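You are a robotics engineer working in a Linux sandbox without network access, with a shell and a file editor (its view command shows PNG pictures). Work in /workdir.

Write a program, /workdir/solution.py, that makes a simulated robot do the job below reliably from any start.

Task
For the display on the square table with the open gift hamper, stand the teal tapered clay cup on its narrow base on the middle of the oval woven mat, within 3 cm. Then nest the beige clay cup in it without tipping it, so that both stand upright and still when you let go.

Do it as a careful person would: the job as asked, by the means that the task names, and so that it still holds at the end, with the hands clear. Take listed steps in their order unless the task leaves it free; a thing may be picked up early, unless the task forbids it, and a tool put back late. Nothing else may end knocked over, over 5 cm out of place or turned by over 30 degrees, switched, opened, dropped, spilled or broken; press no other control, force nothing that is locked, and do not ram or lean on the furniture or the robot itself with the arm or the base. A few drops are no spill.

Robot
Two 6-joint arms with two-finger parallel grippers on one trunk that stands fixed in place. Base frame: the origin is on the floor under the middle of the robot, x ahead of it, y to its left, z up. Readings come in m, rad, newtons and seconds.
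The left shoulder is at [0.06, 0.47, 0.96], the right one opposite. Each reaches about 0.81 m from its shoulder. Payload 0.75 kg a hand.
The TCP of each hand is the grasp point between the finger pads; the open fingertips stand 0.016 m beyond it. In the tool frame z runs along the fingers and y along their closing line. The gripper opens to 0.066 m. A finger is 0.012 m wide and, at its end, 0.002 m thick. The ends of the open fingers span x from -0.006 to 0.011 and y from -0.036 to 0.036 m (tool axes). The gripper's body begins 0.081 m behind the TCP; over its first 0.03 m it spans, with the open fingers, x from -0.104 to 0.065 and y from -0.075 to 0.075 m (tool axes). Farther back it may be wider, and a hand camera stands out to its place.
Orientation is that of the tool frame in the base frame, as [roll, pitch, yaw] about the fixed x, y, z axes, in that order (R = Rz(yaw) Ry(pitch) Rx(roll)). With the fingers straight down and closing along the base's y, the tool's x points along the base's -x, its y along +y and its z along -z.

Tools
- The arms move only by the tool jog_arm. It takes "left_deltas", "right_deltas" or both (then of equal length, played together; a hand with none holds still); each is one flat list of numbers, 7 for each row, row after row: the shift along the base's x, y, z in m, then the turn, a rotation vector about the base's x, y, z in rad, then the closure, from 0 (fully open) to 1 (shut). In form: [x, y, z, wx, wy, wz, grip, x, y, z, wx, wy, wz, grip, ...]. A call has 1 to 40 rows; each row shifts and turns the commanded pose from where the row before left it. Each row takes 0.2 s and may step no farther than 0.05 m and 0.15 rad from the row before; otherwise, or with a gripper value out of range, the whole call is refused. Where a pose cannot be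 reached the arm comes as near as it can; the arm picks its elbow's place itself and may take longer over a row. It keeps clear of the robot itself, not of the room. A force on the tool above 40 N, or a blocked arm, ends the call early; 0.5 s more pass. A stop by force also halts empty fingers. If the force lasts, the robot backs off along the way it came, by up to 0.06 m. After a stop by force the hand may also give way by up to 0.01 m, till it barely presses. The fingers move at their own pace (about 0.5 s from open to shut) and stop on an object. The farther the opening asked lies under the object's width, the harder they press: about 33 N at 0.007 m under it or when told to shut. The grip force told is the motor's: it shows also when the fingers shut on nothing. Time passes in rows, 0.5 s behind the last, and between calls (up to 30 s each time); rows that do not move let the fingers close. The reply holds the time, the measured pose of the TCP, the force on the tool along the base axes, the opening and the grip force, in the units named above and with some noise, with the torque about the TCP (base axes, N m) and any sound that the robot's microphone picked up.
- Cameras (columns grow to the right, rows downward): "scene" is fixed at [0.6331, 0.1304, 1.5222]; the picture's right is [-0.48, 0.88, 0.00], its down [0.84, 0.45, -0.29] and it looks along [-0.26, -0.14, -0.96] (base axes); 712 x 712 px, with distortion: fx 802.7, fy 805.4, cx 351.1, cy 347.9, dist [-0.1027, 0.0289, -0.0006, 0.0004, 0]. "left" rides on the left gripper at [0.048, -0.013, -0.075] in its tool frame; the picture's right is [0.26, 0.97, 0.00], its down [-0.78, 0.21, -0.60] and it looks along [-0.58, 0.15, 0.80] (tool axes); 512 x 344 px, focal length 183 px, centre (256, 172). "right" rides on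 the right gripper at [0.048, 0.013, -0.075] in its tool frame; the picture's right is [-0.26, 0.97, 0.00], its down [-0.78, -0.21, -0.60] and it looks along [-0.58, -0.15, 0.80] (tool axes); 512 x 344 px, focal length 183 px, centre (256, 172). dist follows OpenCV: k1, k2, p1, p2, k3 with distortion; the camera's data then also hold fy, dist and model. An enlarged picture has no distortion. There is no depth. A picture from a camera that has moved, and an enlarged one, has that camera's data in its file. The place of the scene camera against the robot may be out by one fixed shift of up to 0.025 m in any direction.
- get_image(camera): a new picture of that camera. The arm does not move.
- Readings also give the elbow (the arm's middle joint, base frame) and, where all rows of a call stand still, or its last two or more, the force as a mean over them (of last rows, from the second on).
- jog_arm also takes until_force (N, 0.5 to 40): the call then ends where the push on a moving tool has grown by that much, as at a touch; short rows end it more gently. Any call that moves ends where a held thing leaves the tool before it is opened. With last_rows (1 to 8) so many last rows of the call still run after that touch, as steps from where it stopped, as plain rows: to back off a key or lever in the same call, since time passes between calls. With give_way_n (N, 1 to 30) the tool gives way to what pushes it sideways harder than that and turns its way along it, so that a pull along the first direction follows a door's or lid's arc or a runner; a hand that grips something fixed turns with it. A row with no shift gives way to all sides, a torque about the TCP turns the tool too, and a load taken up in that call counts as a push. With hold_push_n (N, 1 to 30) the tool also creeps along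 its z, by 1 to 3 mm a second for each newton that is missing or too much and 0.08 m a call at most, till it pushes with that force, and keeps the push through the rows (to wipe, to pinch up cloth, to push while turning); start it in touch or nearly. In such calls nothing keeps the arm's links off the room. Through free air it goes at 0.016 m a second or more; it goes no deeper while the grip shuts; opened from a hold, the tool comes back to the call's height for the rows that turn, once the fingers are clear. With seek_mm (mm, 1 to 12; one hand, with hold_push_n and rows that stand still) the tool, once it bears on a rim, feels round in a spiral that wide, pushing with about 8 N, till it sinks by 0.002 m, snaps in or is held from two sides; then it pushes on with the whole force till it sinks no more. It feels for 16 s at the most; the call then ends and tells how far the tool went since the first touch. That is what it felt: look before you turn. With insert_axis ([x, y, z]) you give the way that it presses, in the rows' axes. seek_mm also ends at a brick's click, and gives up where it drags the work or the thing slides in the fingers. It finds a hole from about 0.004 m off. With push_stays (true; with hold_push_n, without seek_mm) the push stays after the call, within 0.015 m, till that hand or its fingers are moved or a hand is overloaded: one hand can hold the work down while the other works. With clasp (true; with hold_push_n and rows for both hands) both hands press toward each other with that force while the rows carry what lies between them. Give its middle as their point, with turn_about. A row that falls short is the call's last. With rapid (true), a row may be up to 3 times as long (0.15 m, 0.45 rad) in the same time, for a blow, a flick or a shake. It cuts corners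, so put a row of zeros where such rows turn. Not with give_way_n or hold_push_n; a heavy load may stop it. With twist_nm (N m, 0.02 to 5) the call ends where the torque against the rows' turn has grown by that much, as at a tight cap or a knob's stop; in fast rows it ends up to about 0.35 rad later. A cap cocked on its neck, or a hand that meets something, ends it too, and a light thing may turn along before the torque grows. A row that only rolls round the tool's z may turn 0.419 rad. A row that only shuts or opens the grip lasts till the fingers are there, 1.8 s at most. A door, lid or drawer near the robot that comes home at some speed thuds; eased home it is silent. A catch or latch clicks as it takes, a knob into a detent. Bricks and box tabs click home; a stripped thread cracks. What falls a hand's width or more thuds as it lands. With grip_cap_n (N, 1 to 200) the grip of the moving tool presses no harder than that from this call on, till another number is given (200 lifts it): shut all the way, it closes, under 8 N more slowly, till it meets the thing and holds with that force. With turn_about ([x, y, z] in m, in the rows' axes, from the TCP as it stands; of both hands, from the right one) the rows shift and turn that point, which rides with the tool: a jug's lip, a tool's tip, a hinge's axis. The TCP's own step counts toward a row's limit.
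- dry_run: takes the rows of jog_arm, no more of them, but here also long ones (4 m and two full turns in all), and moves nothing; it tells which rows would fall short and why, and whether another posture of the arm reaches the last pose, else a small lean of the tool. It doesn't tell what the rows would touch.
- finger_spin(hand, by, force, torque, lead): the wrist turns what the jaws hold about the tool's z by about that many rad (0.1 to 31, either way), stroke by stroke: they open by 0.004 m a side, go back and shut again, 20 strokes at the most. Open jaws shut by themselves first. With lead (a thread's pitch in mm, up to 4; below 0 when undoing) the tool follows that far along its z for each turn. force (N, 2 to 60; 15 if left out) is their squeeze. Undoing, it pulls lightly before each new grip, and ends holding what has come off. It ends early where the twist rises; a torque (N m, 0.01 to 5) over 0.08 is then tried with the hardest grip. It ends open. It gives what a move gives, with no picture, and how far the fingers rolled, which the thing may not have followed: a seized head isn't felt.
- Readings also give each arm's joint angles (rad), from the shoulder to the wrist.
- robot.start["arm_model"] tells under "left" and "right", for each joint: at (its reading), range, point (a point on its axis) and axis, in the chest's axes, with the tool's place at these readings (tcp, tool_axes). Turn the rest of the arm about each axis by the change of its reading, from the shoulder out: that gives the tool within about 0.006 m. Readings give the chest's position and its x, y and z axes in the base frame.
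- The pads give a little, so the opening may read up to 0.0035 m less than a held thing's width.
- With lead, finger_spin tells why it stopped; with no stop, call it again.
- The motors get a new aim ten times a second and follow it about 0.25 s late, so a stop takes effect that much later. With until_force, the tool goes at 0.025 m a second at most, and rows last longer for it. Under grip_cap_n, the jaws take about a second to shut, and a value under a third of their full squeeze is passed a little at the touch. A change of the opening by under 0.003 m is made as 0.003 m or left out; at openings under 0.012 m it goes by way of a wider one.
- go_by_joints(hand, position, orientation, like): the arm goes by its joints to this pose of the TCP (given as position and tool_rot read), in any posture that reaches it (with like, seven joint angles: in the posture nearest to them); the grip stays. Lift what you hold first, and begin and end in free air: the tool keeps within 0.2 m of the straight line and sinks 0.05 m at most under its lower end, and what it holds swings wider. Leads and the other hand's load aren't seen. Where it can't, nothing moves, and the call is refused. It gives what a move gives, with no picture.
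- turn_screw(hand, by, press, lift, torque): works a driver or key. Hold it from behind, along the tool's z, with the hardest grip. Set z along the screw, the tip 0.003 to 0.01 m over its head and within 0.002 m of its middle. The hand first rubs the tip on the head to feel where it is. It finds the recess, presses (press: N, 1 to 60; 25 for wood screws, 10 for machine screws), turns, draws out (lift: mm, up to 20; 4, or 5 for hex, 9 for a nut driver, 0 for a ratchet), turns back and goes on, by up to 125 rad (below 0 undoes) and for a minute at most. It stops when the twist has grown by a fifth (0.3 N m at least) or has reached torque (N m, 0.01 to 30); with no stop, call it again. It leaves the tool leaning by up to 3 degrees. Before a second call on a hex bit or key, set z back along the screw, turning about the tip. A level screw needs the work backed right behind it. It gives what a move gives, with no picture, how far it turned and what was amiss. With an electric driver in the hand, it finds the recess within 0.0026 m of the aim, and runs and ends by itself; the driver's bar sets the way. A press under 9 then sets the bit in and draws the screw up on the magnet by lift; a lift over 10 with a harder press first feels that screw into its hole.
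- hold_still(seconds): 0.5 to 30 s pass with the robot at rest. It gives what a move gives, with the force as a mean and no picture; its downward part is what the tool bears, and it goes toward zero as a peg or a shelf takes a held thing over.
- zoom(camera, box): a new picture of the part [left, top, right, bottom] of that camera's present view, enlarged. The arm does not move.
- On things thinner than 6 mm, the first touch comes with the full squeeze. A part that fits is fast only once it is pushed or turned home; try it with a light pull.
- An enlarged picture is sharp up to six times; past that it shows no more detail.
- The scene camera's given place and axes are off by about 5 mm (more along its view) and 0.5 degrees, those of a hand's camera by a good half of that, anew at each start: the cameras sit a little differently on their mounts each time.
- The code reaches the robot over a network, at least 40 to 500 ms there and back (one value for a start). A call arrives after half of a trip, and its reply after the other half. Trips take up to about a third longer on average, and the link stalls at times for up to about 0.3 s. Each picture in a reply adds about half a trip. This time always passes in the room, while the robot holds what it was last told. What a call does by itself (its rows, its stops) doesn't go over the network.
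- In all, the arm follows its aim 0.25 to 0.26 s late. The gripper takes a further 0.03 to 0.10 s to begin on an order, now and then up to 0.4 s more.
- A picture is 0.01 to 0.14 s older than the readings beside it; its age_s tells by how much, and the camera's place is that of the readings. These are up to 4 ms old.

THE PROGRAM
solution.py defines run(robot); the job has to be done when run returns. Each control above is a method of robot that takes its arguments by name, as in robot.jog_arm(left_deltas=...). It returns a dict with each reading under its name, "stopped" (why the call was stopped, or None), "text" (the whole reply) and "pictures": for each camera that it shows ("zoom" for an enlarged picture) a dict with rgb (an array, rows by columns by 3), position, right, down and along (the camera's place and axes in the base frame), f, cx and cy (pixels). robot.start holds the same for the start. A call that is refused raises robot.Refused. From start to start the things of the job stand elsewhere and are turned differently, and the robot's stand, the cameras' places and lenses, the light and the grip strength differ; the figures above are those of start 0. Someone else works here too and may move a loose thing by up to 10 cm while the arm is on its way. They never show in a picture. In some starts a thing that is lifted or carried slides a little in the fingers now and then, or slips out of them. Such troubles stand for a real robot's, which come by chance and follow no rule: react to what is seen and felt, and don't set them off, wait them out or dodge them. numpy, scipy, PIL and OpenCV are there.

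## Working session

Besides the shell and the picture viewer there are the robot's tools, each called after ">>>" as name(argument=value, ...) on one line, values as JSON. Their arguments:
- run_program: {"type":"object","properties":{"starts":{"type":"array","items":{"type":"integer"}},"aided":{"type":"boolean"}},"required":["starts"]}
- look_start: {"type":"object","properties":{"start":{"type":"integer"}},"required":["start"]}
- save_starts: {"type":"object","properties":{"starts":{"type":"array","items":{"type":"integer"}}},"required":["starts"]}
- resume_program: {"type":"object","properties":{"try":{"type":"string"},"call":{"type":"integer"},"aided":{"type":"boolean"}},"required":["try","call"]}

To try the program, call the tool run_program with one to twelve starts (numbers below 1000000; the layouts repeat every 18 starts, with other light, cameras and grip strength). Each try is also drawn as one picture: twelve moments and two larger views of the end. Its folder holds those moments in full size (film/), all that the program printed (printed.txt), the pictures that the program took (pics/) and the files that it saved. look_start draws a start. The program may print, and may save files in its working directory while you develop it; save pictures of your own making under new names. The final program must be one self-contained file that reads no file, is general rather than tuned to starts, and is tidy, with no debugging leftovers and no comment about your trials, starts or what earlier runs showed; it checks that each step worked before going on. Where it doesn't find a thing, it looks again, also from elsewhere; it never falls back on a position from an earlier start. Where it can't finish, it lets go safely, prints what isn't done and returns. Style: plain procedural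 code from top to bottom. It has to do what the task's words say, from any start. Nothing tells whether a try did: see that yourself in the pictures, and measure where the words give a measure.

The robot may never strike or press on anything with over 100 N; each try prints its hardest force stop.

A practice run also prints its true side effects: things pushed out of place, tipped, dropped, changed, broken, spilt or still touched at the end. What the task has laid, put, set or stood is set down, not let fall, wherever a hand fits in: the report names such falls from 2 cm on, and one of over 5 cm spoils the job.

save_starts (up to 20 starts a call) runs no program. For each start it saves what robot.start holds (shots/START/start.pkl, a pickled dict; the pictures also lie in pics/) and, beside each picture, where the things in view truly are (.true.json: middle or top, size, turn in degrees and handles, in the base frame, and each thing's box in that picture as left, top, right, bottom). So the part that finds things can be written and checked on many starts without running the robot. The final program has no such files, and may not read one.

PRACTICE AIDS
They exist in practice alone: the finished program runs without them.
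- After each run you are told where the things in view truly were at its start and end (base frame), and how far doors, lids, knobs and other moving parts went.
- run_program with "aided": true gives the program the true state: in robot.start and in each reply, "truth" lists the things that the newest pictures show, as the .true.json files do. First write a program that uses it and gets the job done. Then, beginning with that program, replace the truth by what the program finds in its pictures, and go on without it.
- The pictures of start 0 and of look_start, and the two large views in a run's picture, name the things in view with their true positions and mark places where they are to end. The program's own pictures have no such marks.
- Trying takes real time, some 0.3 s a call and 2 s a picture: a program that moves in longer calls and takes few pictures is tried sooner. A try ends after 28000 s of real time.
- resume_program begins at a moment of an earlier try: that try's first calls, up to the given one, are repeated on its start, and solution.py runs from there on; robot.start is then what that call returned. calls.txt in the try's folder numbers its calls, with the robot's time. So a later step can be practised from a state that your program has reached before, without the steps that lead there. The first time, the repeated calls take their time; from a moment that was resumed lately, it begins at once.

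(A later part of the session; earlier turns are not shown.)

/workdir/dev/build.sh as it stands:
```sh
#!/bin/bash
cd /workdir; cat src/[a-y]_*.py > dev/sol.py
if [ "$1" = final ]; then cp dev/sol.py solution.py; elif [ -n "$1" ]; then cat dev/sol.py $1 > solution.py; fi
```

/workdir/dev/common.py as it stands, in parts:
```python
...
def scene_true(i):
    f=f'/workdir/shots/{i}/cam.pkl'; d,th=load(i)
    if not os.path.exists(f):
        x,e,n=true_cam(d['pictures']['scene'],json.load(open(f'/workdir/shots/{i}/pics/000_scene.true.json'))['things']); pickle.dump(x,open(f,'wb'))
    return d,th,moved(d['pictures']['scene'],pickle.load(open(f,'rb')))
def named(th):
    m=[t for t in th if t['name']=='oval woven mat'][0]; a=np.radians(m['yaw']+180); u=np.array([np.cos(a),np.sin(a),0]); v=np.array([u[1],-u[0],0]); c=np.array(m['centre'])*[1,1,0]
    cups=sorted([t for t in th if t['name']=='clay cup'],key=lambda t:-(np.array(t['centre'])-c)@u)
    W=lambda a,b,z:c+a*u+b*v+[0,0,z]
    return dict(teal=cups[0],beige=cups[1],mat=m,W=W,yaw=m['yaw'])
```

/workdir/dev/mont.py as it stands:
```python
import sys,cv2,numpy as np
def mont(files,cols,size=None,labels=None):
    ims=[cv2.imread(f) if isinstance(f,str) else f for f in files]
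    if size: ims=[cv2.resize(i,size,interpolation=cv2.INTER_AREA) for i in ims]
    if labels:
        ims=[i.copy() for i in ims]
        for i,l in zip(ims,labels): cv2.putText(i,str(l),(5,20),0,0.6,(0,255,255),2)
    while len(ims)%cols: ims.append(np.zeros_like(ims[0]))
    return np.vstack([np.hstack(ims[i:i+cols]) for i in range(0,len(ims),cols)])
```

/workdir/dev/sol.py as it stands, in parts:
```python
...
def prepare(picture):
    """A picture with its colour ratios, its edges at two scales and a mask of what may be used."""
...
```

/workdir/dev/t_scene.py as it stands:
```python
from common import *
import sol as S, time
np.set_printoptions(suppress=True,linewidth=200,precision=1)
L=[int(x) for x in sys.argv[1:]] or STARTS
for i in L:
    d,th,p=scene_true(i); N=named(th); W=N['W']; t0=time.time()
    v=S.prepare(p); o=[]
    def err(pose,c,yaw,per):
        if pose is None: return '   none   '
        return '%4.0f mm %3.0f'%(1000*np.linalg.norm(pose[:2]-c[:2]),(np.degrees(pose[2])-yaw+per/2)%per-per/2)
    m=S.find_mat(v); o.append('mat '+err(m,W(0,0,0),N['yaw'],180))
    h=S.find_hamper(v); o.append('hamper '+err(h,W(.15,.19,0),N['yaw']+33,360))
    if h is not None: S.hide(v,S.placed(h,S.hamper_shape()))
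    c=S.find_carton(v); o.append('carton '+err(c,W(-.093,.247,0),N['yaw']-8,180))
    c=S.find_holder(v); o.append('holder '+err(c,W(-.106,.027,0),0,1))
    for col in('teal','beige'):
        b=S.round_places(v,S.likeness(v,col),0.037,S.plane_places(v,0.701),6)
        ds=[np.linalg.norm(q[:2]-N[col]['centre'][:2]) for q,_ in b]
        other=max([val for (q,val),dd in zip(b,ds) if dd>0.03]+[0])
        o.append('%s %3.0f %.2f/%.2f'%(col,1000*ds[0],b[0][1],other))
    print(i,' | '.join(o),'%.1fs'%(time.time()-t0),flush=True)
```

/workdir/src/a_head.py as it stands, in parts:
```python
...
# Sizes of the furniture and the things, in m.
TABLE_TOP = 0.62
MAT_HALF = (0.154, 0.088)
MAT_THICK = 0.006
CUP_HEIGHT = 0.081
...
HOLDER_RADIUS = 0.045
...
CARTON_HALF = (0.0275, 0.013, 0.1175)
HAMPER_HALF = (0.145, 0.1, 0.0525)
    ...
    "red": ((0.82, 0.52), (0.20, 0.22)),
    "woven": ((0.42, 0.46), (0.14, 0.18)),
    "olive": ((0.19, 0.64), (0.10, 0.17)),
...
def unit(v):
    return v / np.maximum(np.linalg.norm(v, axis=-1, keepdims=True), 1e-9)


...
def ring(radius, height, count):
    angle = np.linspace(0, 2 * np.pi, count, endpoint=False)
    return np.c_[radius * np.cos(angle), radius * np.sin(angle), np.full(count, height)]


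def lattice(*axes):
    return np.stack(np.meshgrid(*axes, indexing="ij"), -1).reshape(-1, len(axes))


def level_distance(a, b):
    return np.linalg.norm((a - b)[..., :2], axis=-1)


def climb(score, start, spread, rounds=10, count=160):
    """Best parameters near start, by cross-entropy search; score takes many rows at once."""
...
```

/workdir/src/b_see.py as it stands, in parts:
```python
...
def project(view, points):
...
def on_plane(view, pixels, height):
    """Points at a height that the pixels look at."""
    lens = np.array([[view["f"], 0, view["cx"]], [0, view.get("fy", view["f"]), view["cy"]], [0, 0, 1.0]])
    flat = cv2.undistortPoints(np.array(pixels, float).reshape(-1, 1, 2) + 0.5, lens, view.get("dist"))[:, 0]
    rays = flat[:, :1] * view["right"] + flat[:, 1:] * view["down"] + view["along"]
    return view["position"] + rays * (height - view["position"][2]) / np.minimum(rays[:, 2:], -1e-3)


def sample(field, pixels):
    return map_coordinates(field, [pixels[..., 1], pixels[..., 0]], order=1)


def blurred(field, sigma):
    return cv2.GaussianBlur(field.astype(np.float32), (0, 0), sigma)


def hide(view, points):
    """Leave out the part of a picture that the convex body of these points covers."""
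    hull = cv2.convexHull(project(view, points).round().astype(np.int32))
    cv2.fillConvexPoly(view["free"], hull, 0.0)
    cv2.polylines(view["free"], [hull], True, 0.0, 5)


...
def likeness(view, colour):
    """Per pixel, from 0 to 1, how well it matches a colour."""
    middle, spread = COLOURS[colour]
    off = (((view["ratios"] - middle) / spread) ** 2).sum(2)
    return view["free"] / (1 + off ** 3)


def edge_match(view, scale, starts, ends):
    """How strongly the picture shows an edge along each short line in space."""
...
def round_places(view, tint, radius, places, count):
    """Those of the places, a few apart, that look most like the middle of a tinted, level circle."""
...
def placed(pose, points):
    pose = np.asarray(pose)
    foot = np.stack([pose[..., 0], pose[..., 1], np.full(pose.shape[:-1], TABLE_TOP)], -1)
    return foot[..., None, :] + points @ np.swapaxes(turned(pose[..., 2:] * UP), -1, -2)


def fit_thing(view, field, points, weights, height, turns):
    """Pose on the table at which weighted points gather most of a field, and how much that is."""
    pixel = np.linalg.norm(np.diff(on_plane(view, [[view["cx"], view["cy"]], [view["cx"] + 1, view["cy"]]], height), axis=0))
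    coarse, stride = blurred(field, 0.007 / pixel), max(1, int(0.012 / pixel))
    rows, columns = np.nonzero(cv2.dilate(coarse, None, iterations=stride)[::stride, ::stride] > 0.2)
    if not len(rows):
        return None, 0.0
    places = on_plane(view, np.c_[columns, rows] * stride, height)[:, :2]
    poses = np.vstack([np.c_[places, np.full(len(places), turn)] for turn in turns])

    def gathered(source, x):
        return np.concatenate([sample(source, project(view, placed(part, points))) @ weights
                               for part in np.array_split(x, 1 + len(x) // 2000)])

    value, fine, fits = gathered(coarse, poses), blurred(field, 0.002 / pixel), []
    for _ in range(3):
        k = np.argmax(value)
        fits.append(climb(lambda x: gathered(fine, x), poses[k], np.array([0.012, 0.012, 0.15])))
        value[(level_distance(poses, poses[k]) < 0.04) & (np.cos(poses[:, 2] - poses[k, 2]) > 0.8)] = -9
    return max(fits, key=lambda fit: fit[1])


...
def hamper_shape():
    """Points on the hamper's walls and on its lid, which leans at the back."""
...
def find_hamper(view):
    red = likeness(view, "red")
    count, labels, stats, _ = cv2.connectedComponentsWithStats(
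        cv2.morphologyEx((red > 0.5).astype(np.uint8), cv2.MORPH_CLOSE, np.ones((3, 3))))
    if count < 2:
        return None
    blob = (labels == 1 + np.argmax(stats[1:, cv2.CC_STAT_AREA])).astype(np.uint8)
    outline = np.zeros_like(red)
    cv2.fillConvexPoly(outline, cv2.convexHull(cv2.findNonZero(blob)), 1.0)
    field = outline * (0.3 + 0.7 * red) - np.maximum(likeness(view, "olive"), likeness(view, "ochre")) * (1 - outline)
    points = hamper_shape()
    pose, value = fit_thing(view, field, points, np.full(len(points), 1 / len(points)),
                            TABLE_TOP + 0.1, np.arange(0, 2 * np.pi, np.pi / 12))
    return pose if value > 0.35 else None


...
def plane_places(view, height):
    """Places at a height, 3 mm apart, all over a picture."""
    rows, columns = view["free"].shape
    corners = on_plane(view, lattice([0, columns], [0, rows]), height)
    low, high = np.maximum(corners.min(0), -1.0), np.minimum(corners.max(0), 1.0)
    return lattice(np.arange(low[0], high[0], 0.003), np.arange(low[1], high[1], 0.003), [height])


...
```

View /workdir/view/a.png

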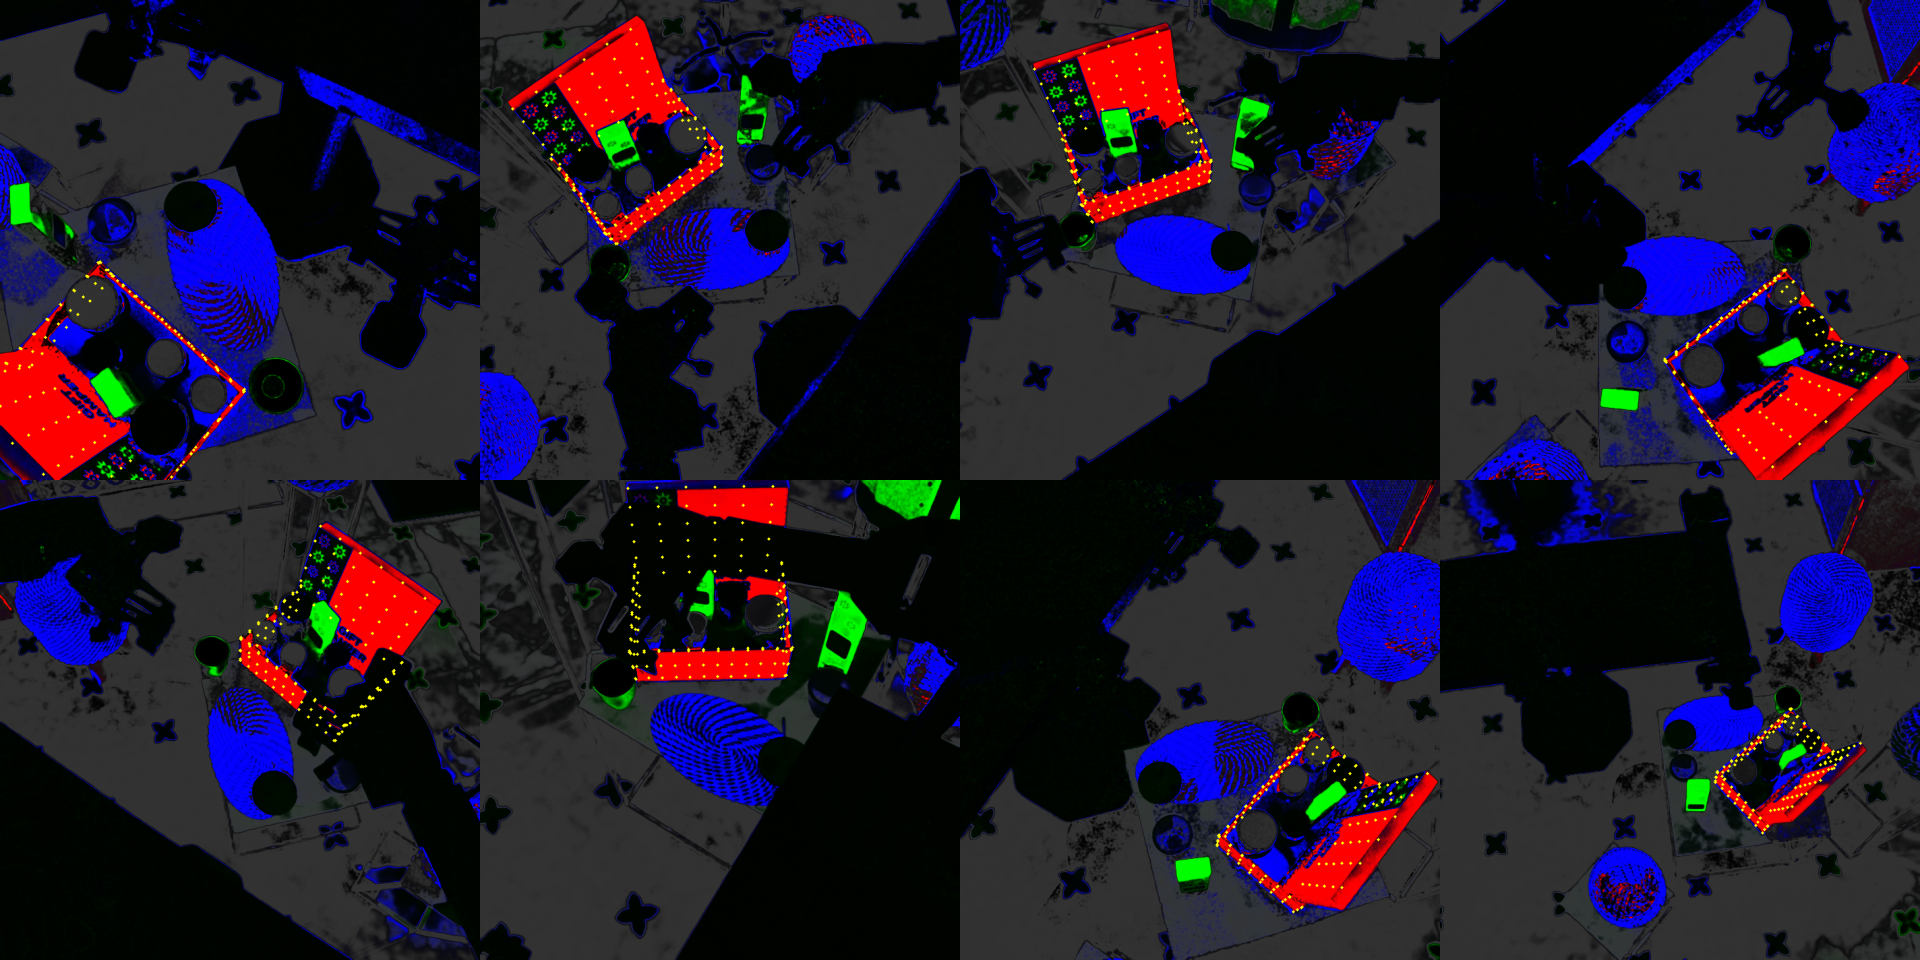

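```bash
cd /workdir; python3 - <<'E'
s=open('src/b_see.py').read()
k=s.index('def fit_thing')
s=s[:k]+'''def table_places(view, height, step, hamper=None):
    """Places at a height all over a picture or, given the hamper, on the table round it."""
    rows, columns = view["free"].shape
    corners = on_plane(view, lattice([0, columns], [0, rows]), height)
    low, high = np.maximum(corners.min(0), -1.0), np.minimum(corners.max(0), 1.0)
    places = lattice(np.arange(low[0], high[0], step), np.arange(low[1], high[1], step), [height])
    return places if hamper is None else places[level_distance(places, hamper) < TABLE_REACH]


def fit_thing(view, field, points, weights, outline, places, turns):
    """Pose at which weighted points gather most of a field and an outline lies on edges."""
    if not len(places):
        return None, 0.0
    pixel = (view["position"][2] - TABLE_TOP) / view["f"]
    coarse, fine = blurred(field, 0.005 / pixel), blurred(field, 0.002 / pixel)
    poses = np.vstack([np.c_[places[:, :2], np.full(len(places), turn)] for turn in turns])

    def score(x, source, scale):
        line = placed(x, outline)
        return (sample(source, project(view, placed(x, points))) @ weights
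                + 0.5 * edge_match(view, scale, line[:, :-1], line[:, 1:]).mean(1))

    value = np.concatenate([score(part, coarse, 0) for part in np.array_split(poses, 1 + len(poses) // 1000)])
    fits = []
    for _ in range(6):
        k = np.argmax(value)
        pose, _ = climb(lambda x: score(x, coarse, 0), poses[k], np.array([0.008, 0.008, 0.12]), 5, 100)
        fits.append(climb(lambda x: score(x, fine, 1), pose, np.array([0.002, 0.002, 0.02]), 5, 100))
        value[(level_distance(poses, poses[k]) < 0.025) & (np.cos(poses[:, 2] - poses[k, 2]) > 0.9)] = -9
    return max(fits, key=lambda fit: fit[1])


def frame_line(half_x, half_y, height, count):
    """Points along a level rectangle, from its back left corner by way of the front."""
    corners = np.array([[-1, 1, 1], [-1, -1, 1], [1, -1, 1], [1, 1, 1], [-1, 1, 1]]) * [half_x, half_y, height]
    return np.vstack([np.linspace(a, b, count, endpoint=False) for a, b in zip(corners, corners[1:])] + [corners[:1]])


def hamper_lid():
    lid = lattice(np.linspace(-0.13, 0.13, 6), [0.0], np.linspace(0.13, 0.28, 4))
    lid[:, 1] = 0.05 + 0.23 * lid[:, 2]
    return lid


def find_hamper(view):
    """The red box by its rim, its opening and the lid that leans at its back."""
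    red = likeness(view, "red")
    solid = cv2.morphologyEx((red > 0.5).astype(np.uint8), cv2.MORPH_OPEN, np.ones((5, 5)))
    count, _, stats, middles = cv2.connectedComponentsWithStats(solid)
    if count < 2:
        return None
    x, y, z = HAMPER_HALF
    near = on_plane(view, middles[1 + np.argmax(stats[1:, cv2.CC_STAT_AREA])], TABLE_TOP + 3 * z)[0]
    places = table_places(view, TABLE_TOP, 0.012)
    rim = frame_line(x - 0.003, y - 0.003, 2 * z, 12)[4:33]
    opening = lattice(np.linspace(-0.1, 0.1, 5), [-0.06, -0.035, -0.01], [2 * z])
    groups = ((rim, 1.0), (opening, -0.6), (hamper_lid(), 0.4))
    weights = np.concatenate([np.full(len(points), weight / len(points)) for points, weight in groups])
    pose, value = fit_thing(view, cv2.dilate(red, np.ones((3, 3))), np.vstack([g[0] for g in groups]), weights,
                            frame_line(x, y, 2 * z, 12)[4:33], places[level_distance(places, near) < 0.2],
                            np.arange(0, 2 * np.pi, np.pi / 24))
    return pose if value > 0.6 else None


def find_mat(view, hamper):
    shade = np.log(view["bright"])
    weave = np.clip(blurred(np.abs(shade - blurred(shade, 2.5)), 3) / 0.03 - 0.5, 0, 1)
    woven = likeness(view, "woven")
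    field = woven * (1.5 * weave - 0.5) - np.maximum(likeness(view, "olive"), likeness(view, "ochre")) * (1 - woven)
    oval = ring(1, 1, 40) * [*MAT_HALF, MAT_THICK]
    outward = unit(oval / np.square([*MAT_HALF, np.inf]))
    points = np.vstack([oval[::2] * [0.3, 0.3, 1], oval[::2] * [0.65, 0.65, 1],
                        oval - 0.006 * outward, oval + 0.006 * outward])
    places = table_places(view, TABLE_TOP, 0.012, hamper)
    places = places[sample(blurred(field, 25), project(view, places)) > 0]
    pose, value = fit_thing(view, field, points, np.r_[np.ones(80), -np.ones(40)] / 120, np.vstack([oval, oval[:1]]),
                            places, np.arange(0, np.pi, np.pi / 16))
    return pose if value > 0.45 else None


def find_carton(view, hamper):
    """The tall green incense box that stands on the table."""
    green = likeness(view, "green")
    x, y, z = CARTON_HALF
    points = lattice(np.linspace(-x, x, 4) * 0.8, [-0.6 * y, 0.6 * y], np.linspace(0.01, 2 * z, 7))
    weights = 1 + 8.0 * (points[:, 2] > 2 * z - 0.01)
    places = table_places(view, TABLE_TOP + 2 * z, 0.005, hamper)
    places = places[sample(green, project(view, places)) > 0.5]
    pose, value = fit_thing(view, green, points, weights / weights.sum(), frame_line(x, y, 2 * z, 5),
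                            places, np.arange(0, np.pi, np.pi / 10))
    return pose if value > 0.8 else None


def find_holder(view, hamper):
    """The white dish that holds the incense stick."""
    tint = likeness(view, "white") * np.clip(view["bright"] / 60 - 1, 0, 1)
    (place, value), = round_places(view, tint, HOLDER_RADIUS, table_places(view, TABLE_TOP + 0.015, 0.003, hamper), 1)
    return np.r_[place[:2], 0.0] if value > 0.3 else None


def hide_hamper(view, hamper):
    x, y, z = HAMPER_HALF
    hide(view, placed(hamper, np.vstack([lattice([-x, x], [-y, y], [0, 2 * z]), hamper_lid()])))


'''
open('src/b_see.py','w').write(s)
s=open('src/a_head.py').read()
s=s.replace('TABLE_TOP = 0.62\n','TABLE_TOP = 0.62\nTABLE_REACH = 0.42  # no part of the table lies farther from the hamper\n').replace('"woven": ((0.42, 0.46), (0.14, 0.18))','"woven": ((0.46, 0.52), (0.20, 0.24))')
open('src/a_head.py','w').write(s)
s=open('dev/t_scene.py').read()
s=s.replace("""    m=S.find_mat(v); o.append('mat '+err(m,W(0,0,0),N['yaw'],180))\n""","")
s=s.replace("    if h is not None: S.hide(v,S.placed(h,S.hamper_shape()))\n","    if h is not None: S.hide_hamper(v,h)\n    m=S.find_mat(v,h); o.append('mat '+err(m,W(0,0,0),N['yaw'],180))\n")
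s=s.replace('find_carton(v)','find_carton(v,h)').replace('find_holder(v)','find_holder(v,h)').replace('S.plane_places(v,0.701)','S.table_places(v,0.701,0.003,h)')
s=s.replace("L=[int","""ft=S.fit_thing; VAL=[]
def ft2(*a):
    r=ft(*a); VAL.append(r[1]); return r
S.fit_thing=ft2
L=[int""").replace("'%.1fs'%(time.time()-t0)","'%.1fs'%(time.time()-t0),['%.2f'%x for x in VAL[-3:]]")
open('dev/t_scene.py','w').write(s)
E
dev/build.sh; cd dev; export OMP_NUM_THREADS=1 OPENBLAS_NUM_THREADS=1; (python3 t_scene.py $(seq 0 28) > /tmp/o1 &  python3 t_scene.py $(seq 29 53) 57 60 75 78 > /tmp/o2; wait); cat /tmp/o1 /tmp/o2
```

```text
0 hamper    4 mm   0 | mat    6 mm  -2 | carton    0 mm   0 | holder    2 mm   0 | teal   3 0.98/0.00 | beige   3 1.05/0.00 1.7s ['1.40', '0.90', '1.30']
1 hamper    4 mm   0 | mat    5 mm  -2 | carton    1 mm   1 | holder    1 mm   0 | teal   3 1.02/0.00 | beige   4 1.12/0.00 1.3s ['1.48', '0.89', '1.37']
2 hamper    4 mm  -0 | mat    3 mm   2 | carton    1 mm  -0 | holder    2 mm   0 | teal   1 0.89/0.00 | beige   3 1.15/0.38 1.3s ['1.27', '0.85', '1.39']
3 hamper   22 mm   2 | mat    5 mm  -2 | carton   61 mm  85 | holder    1 mm   0 | teal   5 0.80/0.00 | beige   2 0.74/0.28 1.6s ['0.85', '0.65', '0.97']
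4 hamper    3 mm  -0 | mat    4 mm   3 | carton    none    | holder    3 mm   0 | teal   5 0.48/0.00 | beige   2 0.88/0.62 1.5s ['1.43', '0.78', '0.75']
5 hamper    3 mm   0 | mat    6 mm  -2 | carton    1 mm   0 | holder    1 mm   0 | teal   3 1.04/0.00 | beige   3 1.23/0.00 1.3s ['1.48', '0.84', '1.34']
6 hamper    7 mm  -0 | mat    4 mm   2 | carton    1 mm  -0 | holder    1 mm   0 | teal   4 0.95/0.00 | beige   4 0.58/0.45 1.4s ['1.16', '0.91', '1.44']
7 hamper   23 mm -180 | mat    3 mm   3 | carton    5 mm   1 | holder    1 mm   0 | teal   5 0.76/0.00 | beige   2 1.06/0.00 1.4s ['1.24', '0.88', '1.10']
8 hamper    3 mm  -0 | mat    6 mm  -3 | carton    0 mm  -0 | holder    none    | teal   3 0.81/0.00 | beige   4 1.21/0.00 1.3s ['1.68', '0.77', '1.49']
9 hamper   11 mm   0 | mat    1 mm  -2 | carton    1 mm   0 | holder    1 mm   0 | teal   2 0.97/0.00 | beige   2 0.77/0.34 1.5s ['1.53', '0.89', '1.37']
10 hamper    3 mm  -0 | mat    4 mm   2 | carton    1 mm   0 | holder    1 mm   0 | teal   3 1.04/0.00 | beige   3 1.04/0.00 1.4s ['1.20', '0.74', '1.35']
11 hamper    9 mm  -1 | mat    4 mm   2 | carton    1 mm   0 | holder    2 mm   0 | teal   1 0.93/0.00 | beige   4 1.00/0.00 1.2s ['1.35', '0.89', '1.40']
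12 hamper    6 mm   0 | mat    4 mm   3 | carton    1 mm  -0 | holder    2 mm   0 | teal   2 0.92/0.00 | beige   4 0.76/0.41 1.3s ['1.31', '0.96', '0.95']
13 hamper    6 mm  -0 | mat    5 mm   3 | carton    1 mm   0 | holder    2 mm   0 | teal   3 0.39/0.00 | beige   3 1.02/0.00 1.5s ['1.40', '0.94', '1.20']
14 hamper    4 mm   0 | mat    8 mm   6 | carton    0 mm   1 | holder    1 mm   0 | teal   3 1.09/0.00 | beige   5 1.08/0.00 1.3s ['1.57', '0.79', '1.52']
15 hamper   67 mm -89 | mat    5 mm   3 | carton    none    | holder    2 mm   0 | teal   4 1.24/0.00 | beige   6 0.64/0.00 1.4s ['0.96', '0.96', '0.44']
16 hamper    3 mm  -0 | mat    4 mm   2 | carton    1 mm   0 | holder    1 mm   0 | teal   3 1.00/0.00 | beige   5 1.20/0.00 1.4s ['1.28', '0.92', '1.36']
17 hamper    4 mm  -0 | mat    4 mm   2 | carton    0 mm   0 | holder    1 mm   0 | teal   3 1.15/0.00 | beige   2 1.05/0.00 1.5s ['1.45', '0.91', '1.43']
18 hamper    5 mm   0 | mat    6 mm  -2 | carton    1 mm   0 | holder    1 mm   0 | teal   2 0.79/0.00 | beige   2 1.08/0.00 1.5s ['1.34', '0.95', '1.41']
19 hamper    4 mm  -0 | mat    6 mm  -2 | carton    1 mm   0 | holder    0 mm   0 | teal   3 0.83/0.00 | beige   4 0.95/0.00 1.3s ['1.49', '0.86', '1.37']
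20 hamper    5 mm  -0 | mat    5 mm   3 | carton    1 mm   0 | holder    1 mm   0 | teal   1 1.13/0.00 | beige   3 1.34/0.00 1.4s ['1.37', '0.88', '1.69']
21 hamper   28 mm 180 | mat    none    | carton    2 mm  -0 | holder    1 mm   0 | teal  14 0.15/0.10 | beige   4 0.97/0.34 1.6s ['1.21', '0.33', '1.39']
22 hamper    5 mm  -0 | mat    6 mm  -3 | carton    1 mm   0 | holder    2 mm   0 | teal   4 1.14/0.00 | beige   4 1.15/0.00 1.5s ['1.44', '0.81', '1.48']
23 hamper    4 mm  -0 | mat    5 mm  -2 | carton    0 mm   0 | holder    1 mm   0 | teal   2 0.98/0.00 | beige   4 1.08/0.00 1.3s ['1.30', '0.80', '1.33']
24 hamper    5 mm  -0 | mat    3 mm  -0 | carton    0 mm   0 | holder    2 mm   0 | teal   4 1.12/0.00 | beige   4 1.16/0.48 1.4s ['1.13', '0.48', '1.39']
25 hamper    4 mm  -0 | mat    3 mm   3 | carton    1 mm   0 | holder    1 mm   0 | teal   4 0.94/0.00 | beige   3 0.94/0.28 1.7s ['1.44', '0.86', '1.33']
26 hamper    6 mm   1 | mat    5 mm   2 | carton    1 mm  -0 | holder    0 mm   0 | teal   4 0.53/0.00 | beige   3 1.36/0.00 1.5s ['1.32', '0.79', '1.13']
27 hamper    8 mm  -0 | mat    3 mm   2 | carton    0 mm   0 | holder    1 mm   0 | teal   2 1.06/0.00 | beige   3 0.98/0.00 1.6s ['1.49', '0.95', '1.36']
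28 hamper    6 mm  -0 | mat    2 mm  -2 | carton    1 mm   0 | holder    2 mm   0 | teal   5 1.04/0.00 | beige   4 1.01/0.00 1.3s ['1.38', '0.98', '1.35']
29 hamper   16 mm  -0 | mat    5 mm   5 | carton    0 mm  -0 | holder    1 mm   0 | teal   2 1.11/0.00 | beige   3 1.18/0.00 1.7s ['1.36', '0.81', '1.48']
30 hamper   17 mm   0 | mat    5 mm   3 | carton    1 mm   4 | holder    1 mm   0 | teal   3 0.78/0.00 | beige   5 1.20/0.00 1.5s ['1.36', '0.92', '0.93']
31 hamper    4 mm  -0 | mat    4 mm   3 | carton    1 mm  -1 | holder    0 mm   0 | teal   3 1.13/0.00 | beige   3 0.97/0.43 1.4s ['1.25', '0.79', '1.44']
32 hamper    3 mm   0 | mat    5 mm  -3 | carton    1 mm   1 | holder    1 mm   0 | teal   3 1.01/0.00 | beige   4 1.21/0.38 1.2s ['1.47', '0.91', '1.22']
33 hamper    4 mm  -0 | mat    4 mm   2 | carton    0 mm  -0 | holder    2 mm   0 | teal   4 1.12/0.00 | beige   5 1.07/0.00 1.5s ['1.37', '0.87', '1.51']
34 hamper    4 mm  -0 | mat    4 mm   2 | carton    0 mm   1 | holder    1 mm   0 | teal   4 0.98/0.00 | beige   2 0.99/0.00 1.2s ['1.30', '0.89', '1.34']
35 hamper   26 mm  -1 | mat    5 mm   3 | carton    1 mm  -0 | holder    1 mm   0 | teal   3 1.15/0.00 | beige   3 1.09/0.00 1.5s ['1.44', '0.89', '1.53']
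36 hamper    4 mm   0 | mat    6 mm  -3 | carton    1 mm   0 | holder    2 mm   0 | teal   3 0.96/0.00 | beige   2 0.95/0.00 1.5s ['1.39', '0.93', '1.39']
37 hamper    9 mm  -0 | mat    4 mm  -2 | carton    1 mm   0 | holder    1 mm   0 | teal   2 0.85/0.00 | beige   2 0.99/0.30 1.4s ['1.34', '0.83', '1.47']
38 hamper    4 mm  -0 | mat    4 mm   3 | carton    1 mm  -0 | holder    1 mm   0 | teal   1 0.92/0.00 | beige   3 1.15/0.00 1.4s ['1.42', '0.85', '1.50']
39 hamper   30 mm 177 | mat    none    | carton    1 mm   1 | holder    none    | teal   2 0.85/0.00 | beige   4 0.76/0.28 1.4s ['0.97', '0.40', '1.40']
40 hamper    3 mm  -0 | mat   13 mm   9 | carton    0 mm   0 | holder    none    | teal   1 1.04/0.00 | beige   1 1.14/0.00 1.3s ['1.38', '0.58', '1.44']
41 hamper    3 mm   0 | mat    5 mm  -3 | carton    1 mm  -0 | holder    1 mm   0 | teal   2 0.80/0.00 | beige   6 1.13/0.00 1.3s ['1.59', '0.83', '1.44']
42 hamper    8 mm  -0 | mat    1 mm  -3 | carton    1 mm   0 | holder    1 mm   0 | teal   4 0.93/0.00 | beige   6 0.43/0.22 1.4s ['1.55', '0.75', '1.43']
43 hamper    4 mm  -0 | mat    5 mm  -2 | carton    1 mm   0 | holder    2 mm   0 | teal   2 1.00/0.00 | beige   3 0.91/0.43 1.3s ['1.27', '0.76', '1.29']
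44 hamper    5 mm  -0 | mat    6 mm   2 | carton    0 mm   0 | holder    1 mm   0 | teal   3 0.94/0.00 | beige   4 1.10/0.00 1.4s ['1.51', '0.76', '1.37']
45 hamper    4 mm   0 | mat    0 mm  -2 | carton    0 mm  -0 | holder    0 mm   0 | teal   2 1.12/0.00 | beige   5 1.08/0.00 1.3s ['1.40', '0.90', '1.25']
46 hamper    4 mm  -0 | mat    1 mm  -2 | carton    1 mm   0 | holder    2 mm   0 | teal   2 1.16/0.00 | beige   4 1.08/0.00 1.4s ['1.55', '0.96', '1.36']
47 hamper    4 mm  -0 | mat    4 mm   2 | carton    1 mm  -0 | holder    1 mm   0 | teal   2 1.17/0.00 | beige   3 1.08/0.00 1.4s ['1.39', '0.87', '1.50']
48 hamper    4 mm   0 | mat    2 mm  -3 | carton    1 mm   0 | holder    1 mm   0 | teal   4 0.92/0.00 | beige   5 1.15/0.00 1.4s ['1.15', '0.90', '1.24']
49 hamper    4 mm  -0 | mat    5 mm  -2 | carton    0 mm   0 | holder    1 mm   0 | teal   3 0.94/0.00 | beige   5 0.99/0.00 1.5s ['1.32', '0.87', '1.40']
50 hamper    3 mm  -0 | mat    5 mm   3 | carton    0 mm   0 | holder    3 mm   0 | teal   1 0.85/0.00 | beige   3 1.14/0.00 1.7s ['1.49', '0.92', '1.21']
51 hamper    4 mm   0 | mat    5 mm  -2 | carton    0 mm   0 | holder    2 mm   0 | teal   3 0.89/0.00 | beige   4 1.04/0.00 1.2s ['1.26', '0.91', '1.31']
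52 hamper    2 mm   0 | mat    5 mm  -2 | carton    0 mm   0 | holder    1 mm   0 | teal   3 0.96/0.00 | beige   3 1.03/0.43 1.3s ['1.17', '0.98', '1.27']
53 hamper    6 mm   0 | mat    1 mm  -2 | carton    1 mm  -1 | holder    2 mm   0 | teal   4 1.02/0.00 | beige   4 1.09/0.00 1.4s ['1.19', '0.88', '1.32']
57 hamper    6 mm   2 | mat    2 mm  -1 | carton    0 mm   1 | holder    1 mm   0 | teal   2 0.97/0.00 | beige   5 0.76/0.00 1.4s ['1.21', '0.87', '1.47']
60 hamper   14 mm   0 | mat    7 mm   3 | carton    0 mm  -0 | holder    1 mm   0 | teal   4 0.36/0.14 | beige   4 1.18/0.00 1.4s ['0.97', '0.65', '1.63']
75 hamper    6 mm   0 | mat    1 mm  -2 | carton    0 mm  -0 | holder    3 mm   0 | teal   4 1.19/0.00 | beige   4 0.75/0.00 1.4s ['1.26', '0.74', '1.25']
78 hamper    7 mm   0 | mat    5 mm   4 | carton    1 mm   0 | holder    2 mm   0 | teal   4 1.24/0.00 | beige   4 1.21/0.39 1.4s ['1.30', '0.85', '1.52']
```

```bash
cd /workdir/dev; python3 - <<'E'
from common import *
import sol as S
ims=[]
for i in(7,29,35,30):
    d,th,p=scene_true(i); N=named(th); W=N['W']; v=S.prepare(p); h=S.find_hamper(v)
    im=p['rgb'][...,::-1].copy()
    for pose,c in((np.r_[W(.15,.19,0)[:2],np.radians(N['yaw']+33)],(0,255,0)),(h,(255,255,0))):
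        for q in S.project(v,S.placed(pose,np.vstack([S.hamper_lid(),S.frame_line(.145,.1,.105,12)[4:33]]))): cv2.circle(im,(int(q[0]),int(q[1])),2,c,-1)
    ims.append(cv2.resize(im,(480,480),interpolation=cv2.INTER_AREA))
for i in(0,2,11,16):
    d,th,p=scene_true(i); N=named(th); W=N['W']
    g=np.linspace(-.18,.18,480); P=np.array([W(a,b,.626) for b in g for a in g]); u=S.project(p,P).reshape(480,480,2).astype(np.float32)
    im=cv2.remap(p['rgb'][...,::-1].copy(),u[...,0],u[...,1],cv2.INTER_CUBIC); cv2.ellipse(im,(240,240),(int(.154/.36*480),int(.088/.36*480)),0,0,360,(0,255,0)); ims.append(im)
cv2.imwrite('../view/a.png',mont(ims,4))
E
```

```text
(no output)
```

View /workdir/view/a.png

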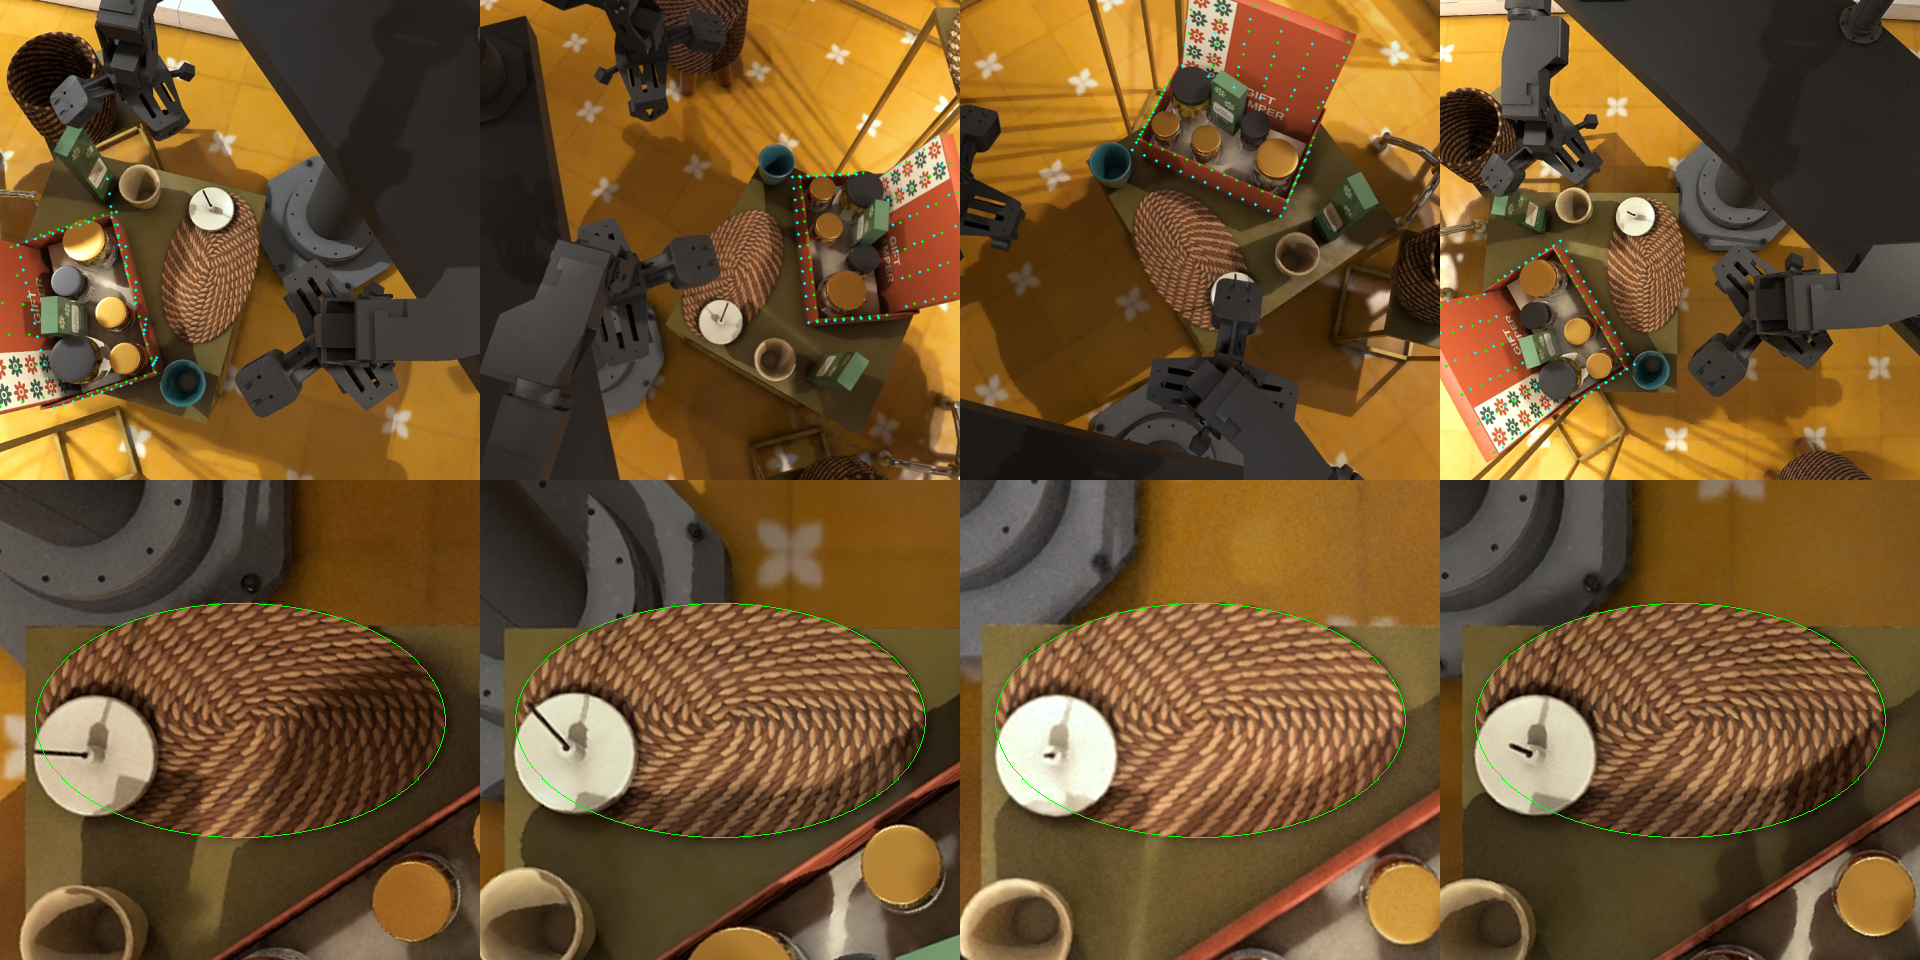

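```bash
cd /workdir; python3 - <<'E'
s=open('src/b_see.py').read()
s=s.replace('''def fit_thing(view, field, points, weights, outline, places, turns):
    """Pose at which weighted points gather most of a field and an outline lies on edges."""
    if not len(places):
        return None, 0.0
''','''def fit_thing(view, field, groups, places, turns, outline=None):
    """Pose at which weighted groups of points gather most of a field and an outline lies on edges."""
    if not len(places):
        return None, 0.0
    points = np.vstack([group for group, _ in groups])
    weights = np.concatenate([np.full(len(group), weight / len(group)) for group, weight in groups])
''')
s=s.replace('''        line = placed(x, outline)
        return (sample(source, project(view, placed(x, points))) @ weights
                + 0.5 * edge_match(view, scale, line[:, :-1], line[:, 1:]).mean(1))
''','''        value = sample(source, project(view, placed(x, points))) @ weights
        if outline is None:
            return value
        line = placed(x, outline)
        return value + 0.5 * edge_match(view, scale, line[:, :-1], line[:, 1:]).mean(1)
''')
a=s.index('    opening = lattice('); b=s.index('    return pose if value > 0.6')
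s=s[:a]+'''    opening = lattice(np.linspace(-0.11, 0.11, 6), [-0.082, -0.07, -0.04], [2 * z])
    before = lattice(np.linspace(-0.11, 0.11, 6), [-y - 0.015, -y - 0.04], [0.0])
    pose, value = fit_thing(view, cv2.dilate(red, np.ones((3, 3))),
                            ((rim, 1.0), (opening, -0.8), (before, -0.8), (hamper_lid(), 0.4)),
                            places[level_distance(places, near) < 0.2], np.arange(0, 2 * np.pi, np.pi / 24), rim)
'''+s[b:]
a=s.index('    points = np.vstack([oval[::2]'); b=s.index('    return pose if value > 0.45')
s=s[:a]+'''    middle = np.vstack([oval[::2] * [0.3, 0.3, 1], oval[::2] * [0.65, 0.65, 1]])
    places = table_places(view, TABLE_TOP, 0.012, hamper)
    pose, value = fit_thing(view, field, ((middle, 0.3), (oval - 0.004 * outward, 0.35), (oval + 0.004 * outward, -0.35)),
                            places[sample(blurred(field, 25), project(view, places)) > 0],
                            np.arange(0, np.pi, np.pi / 16))
'''+s[b:]
s=s.replace('value > 0.45','value > 0.35')
a=s.index('    points = lattice(np.linspace(-x, x, 4) * 0.8'); b=s.index('    return pose if value > 0.8')
s=s[:a]+'''    top, body = (lattice(np.linspace(-x, x, 4) * 0.8, [-0.6 * y, 0.6 * y], heights)
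                 for heights in ([2 * z], np.linspace(0.01, 1.7 * z, 6)))
    places = table_places(view, TABLE_TOP + 2 * z, 0.005, hamper)
    pose, value = fit_thing(view, green, ((top, 0.6), (body, 0.4)), places[sample(green, project(view, places)) > 0.5],
                            np.arange(0, np.pi, np.pi / 10), frame_line(x, y, 2 * z, 5))
'''+s[b:]
open('src/b_see.py','w').write(s)
E
dev/build.sh; cd dev; export OMP_NUM_THREADS=1 OPENBLAS_NUM_THREADS=1; (python3 t_scene.py $(seq 0 28) > /tmp/o1 &  python3 t_scene.py $(seq 29 53) 57 60 75 78 > /tmp/o2; wait); cat /tmp/o1 /tmp/o2 | sed 's/| holder.*s \[/[/'
```

```text
0 hamper    2 mm   0 | mat    5 mm  -1 | carton    0 mm   0 ['1.49', '0.57', '1.30']
1 hamper    1 mm   0 | mat    3 mm  -3 | carton    1 mm   1 ['1.46', '0.53', '1.37']
2 hamper    1 mm  -0 | mat    3 mm  -0 | carton    1 mm   0 ['0.93', '0.55', '1.39']
3 hamper    5 mm   0 | mat    3 mm  -3 | carton   61 mm  85 ['0.86', '0.46', '0.98']
4 hamper    0 mm   0 | mat    1 mm  -0 | carton    none    ['1.48', '0.53', '0.75']
5 hamper    2 mm   0 | mat    4 mm  -3 | carton    1 mm   0 ['1.46', '0.52', '1.34']
6 hamper    5 mm  -0 | mat    2 mm   1 | carton    1 mm  -0 ['1.29', '0.62', '1.44']
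7 hamper    3 mm   0 | mat    3 mm  -1 | carton    5 mm   1 ['1.21', '0.59', '1.15']
8 hamper    1 mm  -0 | mat    6 mm  -3 | carton    0 mm  -0 ['1.63', '0.50', '1.49']
9 hamper    4 mm   0 | mat    3 mm  -2 | carton    1 mm   0 ['1.50', '0.60', '1.38']
10 hamper    1 mm  -0 | mat    2 mm   2 | carton    1 mm   0 ['1.23', '0.42', '1.35']
11 hamper    4 mm  -0 | mat    2 mm  -2 | carton    1 mm   0 ['1.29', '0.59', '1.40']
12 hamper    1 mm  -0 | mat    2 mm  -1 | carton    1 mm  -0 ['1.36', '0.66', '0.95']
13 hamper    2 mm  -1 | mat    1 mm   0 | carton    1 mm   0 ['1.43', '0.66', '1.20']
14 hamper    1 mm   0 | mat    4 mm  -0 | carton    0 mm   1 ['1.62', '0.57', '1.53']
15 hamper   66 mm -90 | mat    2 mm   1 | carton    none    ['0.96', '0.66', '0.44']
16 hamper    2 mm  -0 | mat    1 mm  -1 | carton    1 mm   0 ['1.33', '0.63', '1.36']
17 hamper    2 mm   0 | mat    2 mm  -0 | carton    0 mm   0 ['1.53', '0.63', '1.43']
18 hamper    0 mm  -0 | mat    4 mm  -1 | carton    1 mm   0 ['1.47', '0.63', '1.41']
19 hamper    2 mm   0 | mat    5 mm  -3 | carton    1 mm   0 ['1.40', '0.51', '1.37']
20 hamper    3 mm  -0 | mat    2 mm   1 | carton    1 mm   0 ['1.25', '0.60', '1.69']
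21 hamper    1 mm  -0 | mat    none    | carton    2 mm  -0 ['1.39', '0.20', '1.39']
22 hamper    1 mm   0 | mat    2 mm   1 | carton    0 mm  -0 ['1.41', '0.57', '1.48']
23 hamper    1 mm   0 | mat    1 mm  -0 | carton    0 mm   0 ['1.08', '0.49', '1.33']
24 hamper    4 mm  -0 | mat    none    | carton    0 mm   0 ['1.18', '0.29', '1.40']
25 hamper    4 mm  -1 | mat    3 mm   1 | carton    1 mm   0 ['1.20', '0.57', '1.33']
26 hamper    1 mm  -0 | mat    2 mm   0 | carton    1 mm  -0 ['1.41', '0.58', '1.13']
27 hamper    0 mm   0 | mat    0 mm   1 | carton    0 mm   0 ['1.46', '0.66', '1.36']
28 hamper    2 mm  -0 | mat    2 mm  -1 | carton    1 mm   0 ['1.26', '0.67', '1.36']
29 hamper    0 mm  -0 | mat    2 mm   1 | carton    0 mm  -0 ['1.42', '0.58', '1.48']
30 hamper    2 mm   0 | mat    1 mm  -1 | carton    1 mm   4 ['1.41', '0.66', '0.93']
31 hamper    2 mm  -0 | mat    3 mm  -2 | carton    1 mm  -1 ['1.30', '0.48', '1.44']
32 hamper    2 mm   0 | mat    4 mm  -1 | carton    0 mm   1 ['1.38', '0.59', '1.22']
33 hamper    1 mm  -0 | mat    2 mm  -1 | carton    0 mm   0 ['1.12', '0.59', '1.52']
34 hamper    2 mm  -0 | mat    1 mm   1 | carton    0 mm   1 ['1.34', '0.59', '1.35']
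35 hamper    3 mm  -0 | mat    1 mm  -1 | carton    1 mm  -0 ['1.52', '0.62', '1.53']
36 hamper    3 mm  -0 | mat    0 mm   0 | carton    1 mm   0 ['1.46', '0.60', '1.39']
37 hamper    1 mm  -0 | mat    1 mm   0 | carton    1 mm   0 ['1.47', '0.55', '1.48']
38 hamper    3 mm   0 | mat    3 mm  -1 | carton    1 mm  -0 ['1.48', '0.57', '1.50']
39 hamper    5 mm   0 | mat    none    | carton    1 mm   0 ['1.04', '0.35', '1.41']
40 hamper    1 mm  -0 | mat    5 mm  -0 | carton    0 mm   0 ['1.45', '0.40', '1.44']
41 hamper    2 mm   0 | mat    4 mm  -3 | carton    1 mm  -0 ['1.60', '0.51', '1.45']
42 hamper    4 mm   0 | mat    3 mm  -4 | carton    1 mm   0 ['1.56', '0.44', '1.43']
43 hamper    4 mm  -0 | mat    5 mm  -1 | carton    1 mm   0 ['1.22', '0.48', '1.29']
44 hamper    1 mm  -0 | mat    3 mm   1 | carton    0 mm  -0 ['1.40', '0.54', '1.38']
45 hamper    1 mm   0 | mat    1 mm   1 | carton    0 mm  -0 ['1.32', '0.61', '1.26']
46 hamper    1 mm  -0 | mat    2 mm  -1 | carton    1 mm  -0 ['1.54', '0.66', '1.36']
47 hamper    1 mm  -0 | mat    2 mm  -2 | carton    1 mm  -0 ['1.44', '0.54', '1.51']
48 hamper    2 mm  -0 | mat    2 mm   0 | carton    1 mm   0 ['0.97', '0.60', '1.24']
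49 hamper    2 mm  -0 | mat    3 mm  -2 | carton    0 mm   0 ['1.27', '0.57', '1.40']
50 hamper    0 mm  -0 | mat    1 mm  -1 | carton    0 mm   0 ['1.50', '0.63', '1.22']
51 hamper    2 mm  -0 | mat    4 mm  -2 | carton    0 mm   0 ['1.23', '0.56', '1.31']
52 hamper    3 mm  -0 | mat    3 mm  -2 | carton    0 mm   0 ['1.30', '0.63', '1.27']
53 hamper    3 mm  -0 | mat    3 mm  -2 | carton    1 mm  -1 ['1.34', '0.60', '1.32']
57 hamper    5 mm   0 | mat    2 mm  -2 | carton    0 mm   1 ['1.28', '0.60', '1.47']
60 hamper    4 mm   1 | mat    3 mm   1 | carton    0 mm  -0 ['0.95', '0.44', '1.63']
75 hamper    4 mm  -0 | mat    4 mm  -2 | carton    0 mm  -0 ['1.18', '0.48', '1.25']
78 hamper    9 mm  -3 | mat    2 mm  -1 | carton    1 mm   0 ['0.95', '0.59', '1.52']
```

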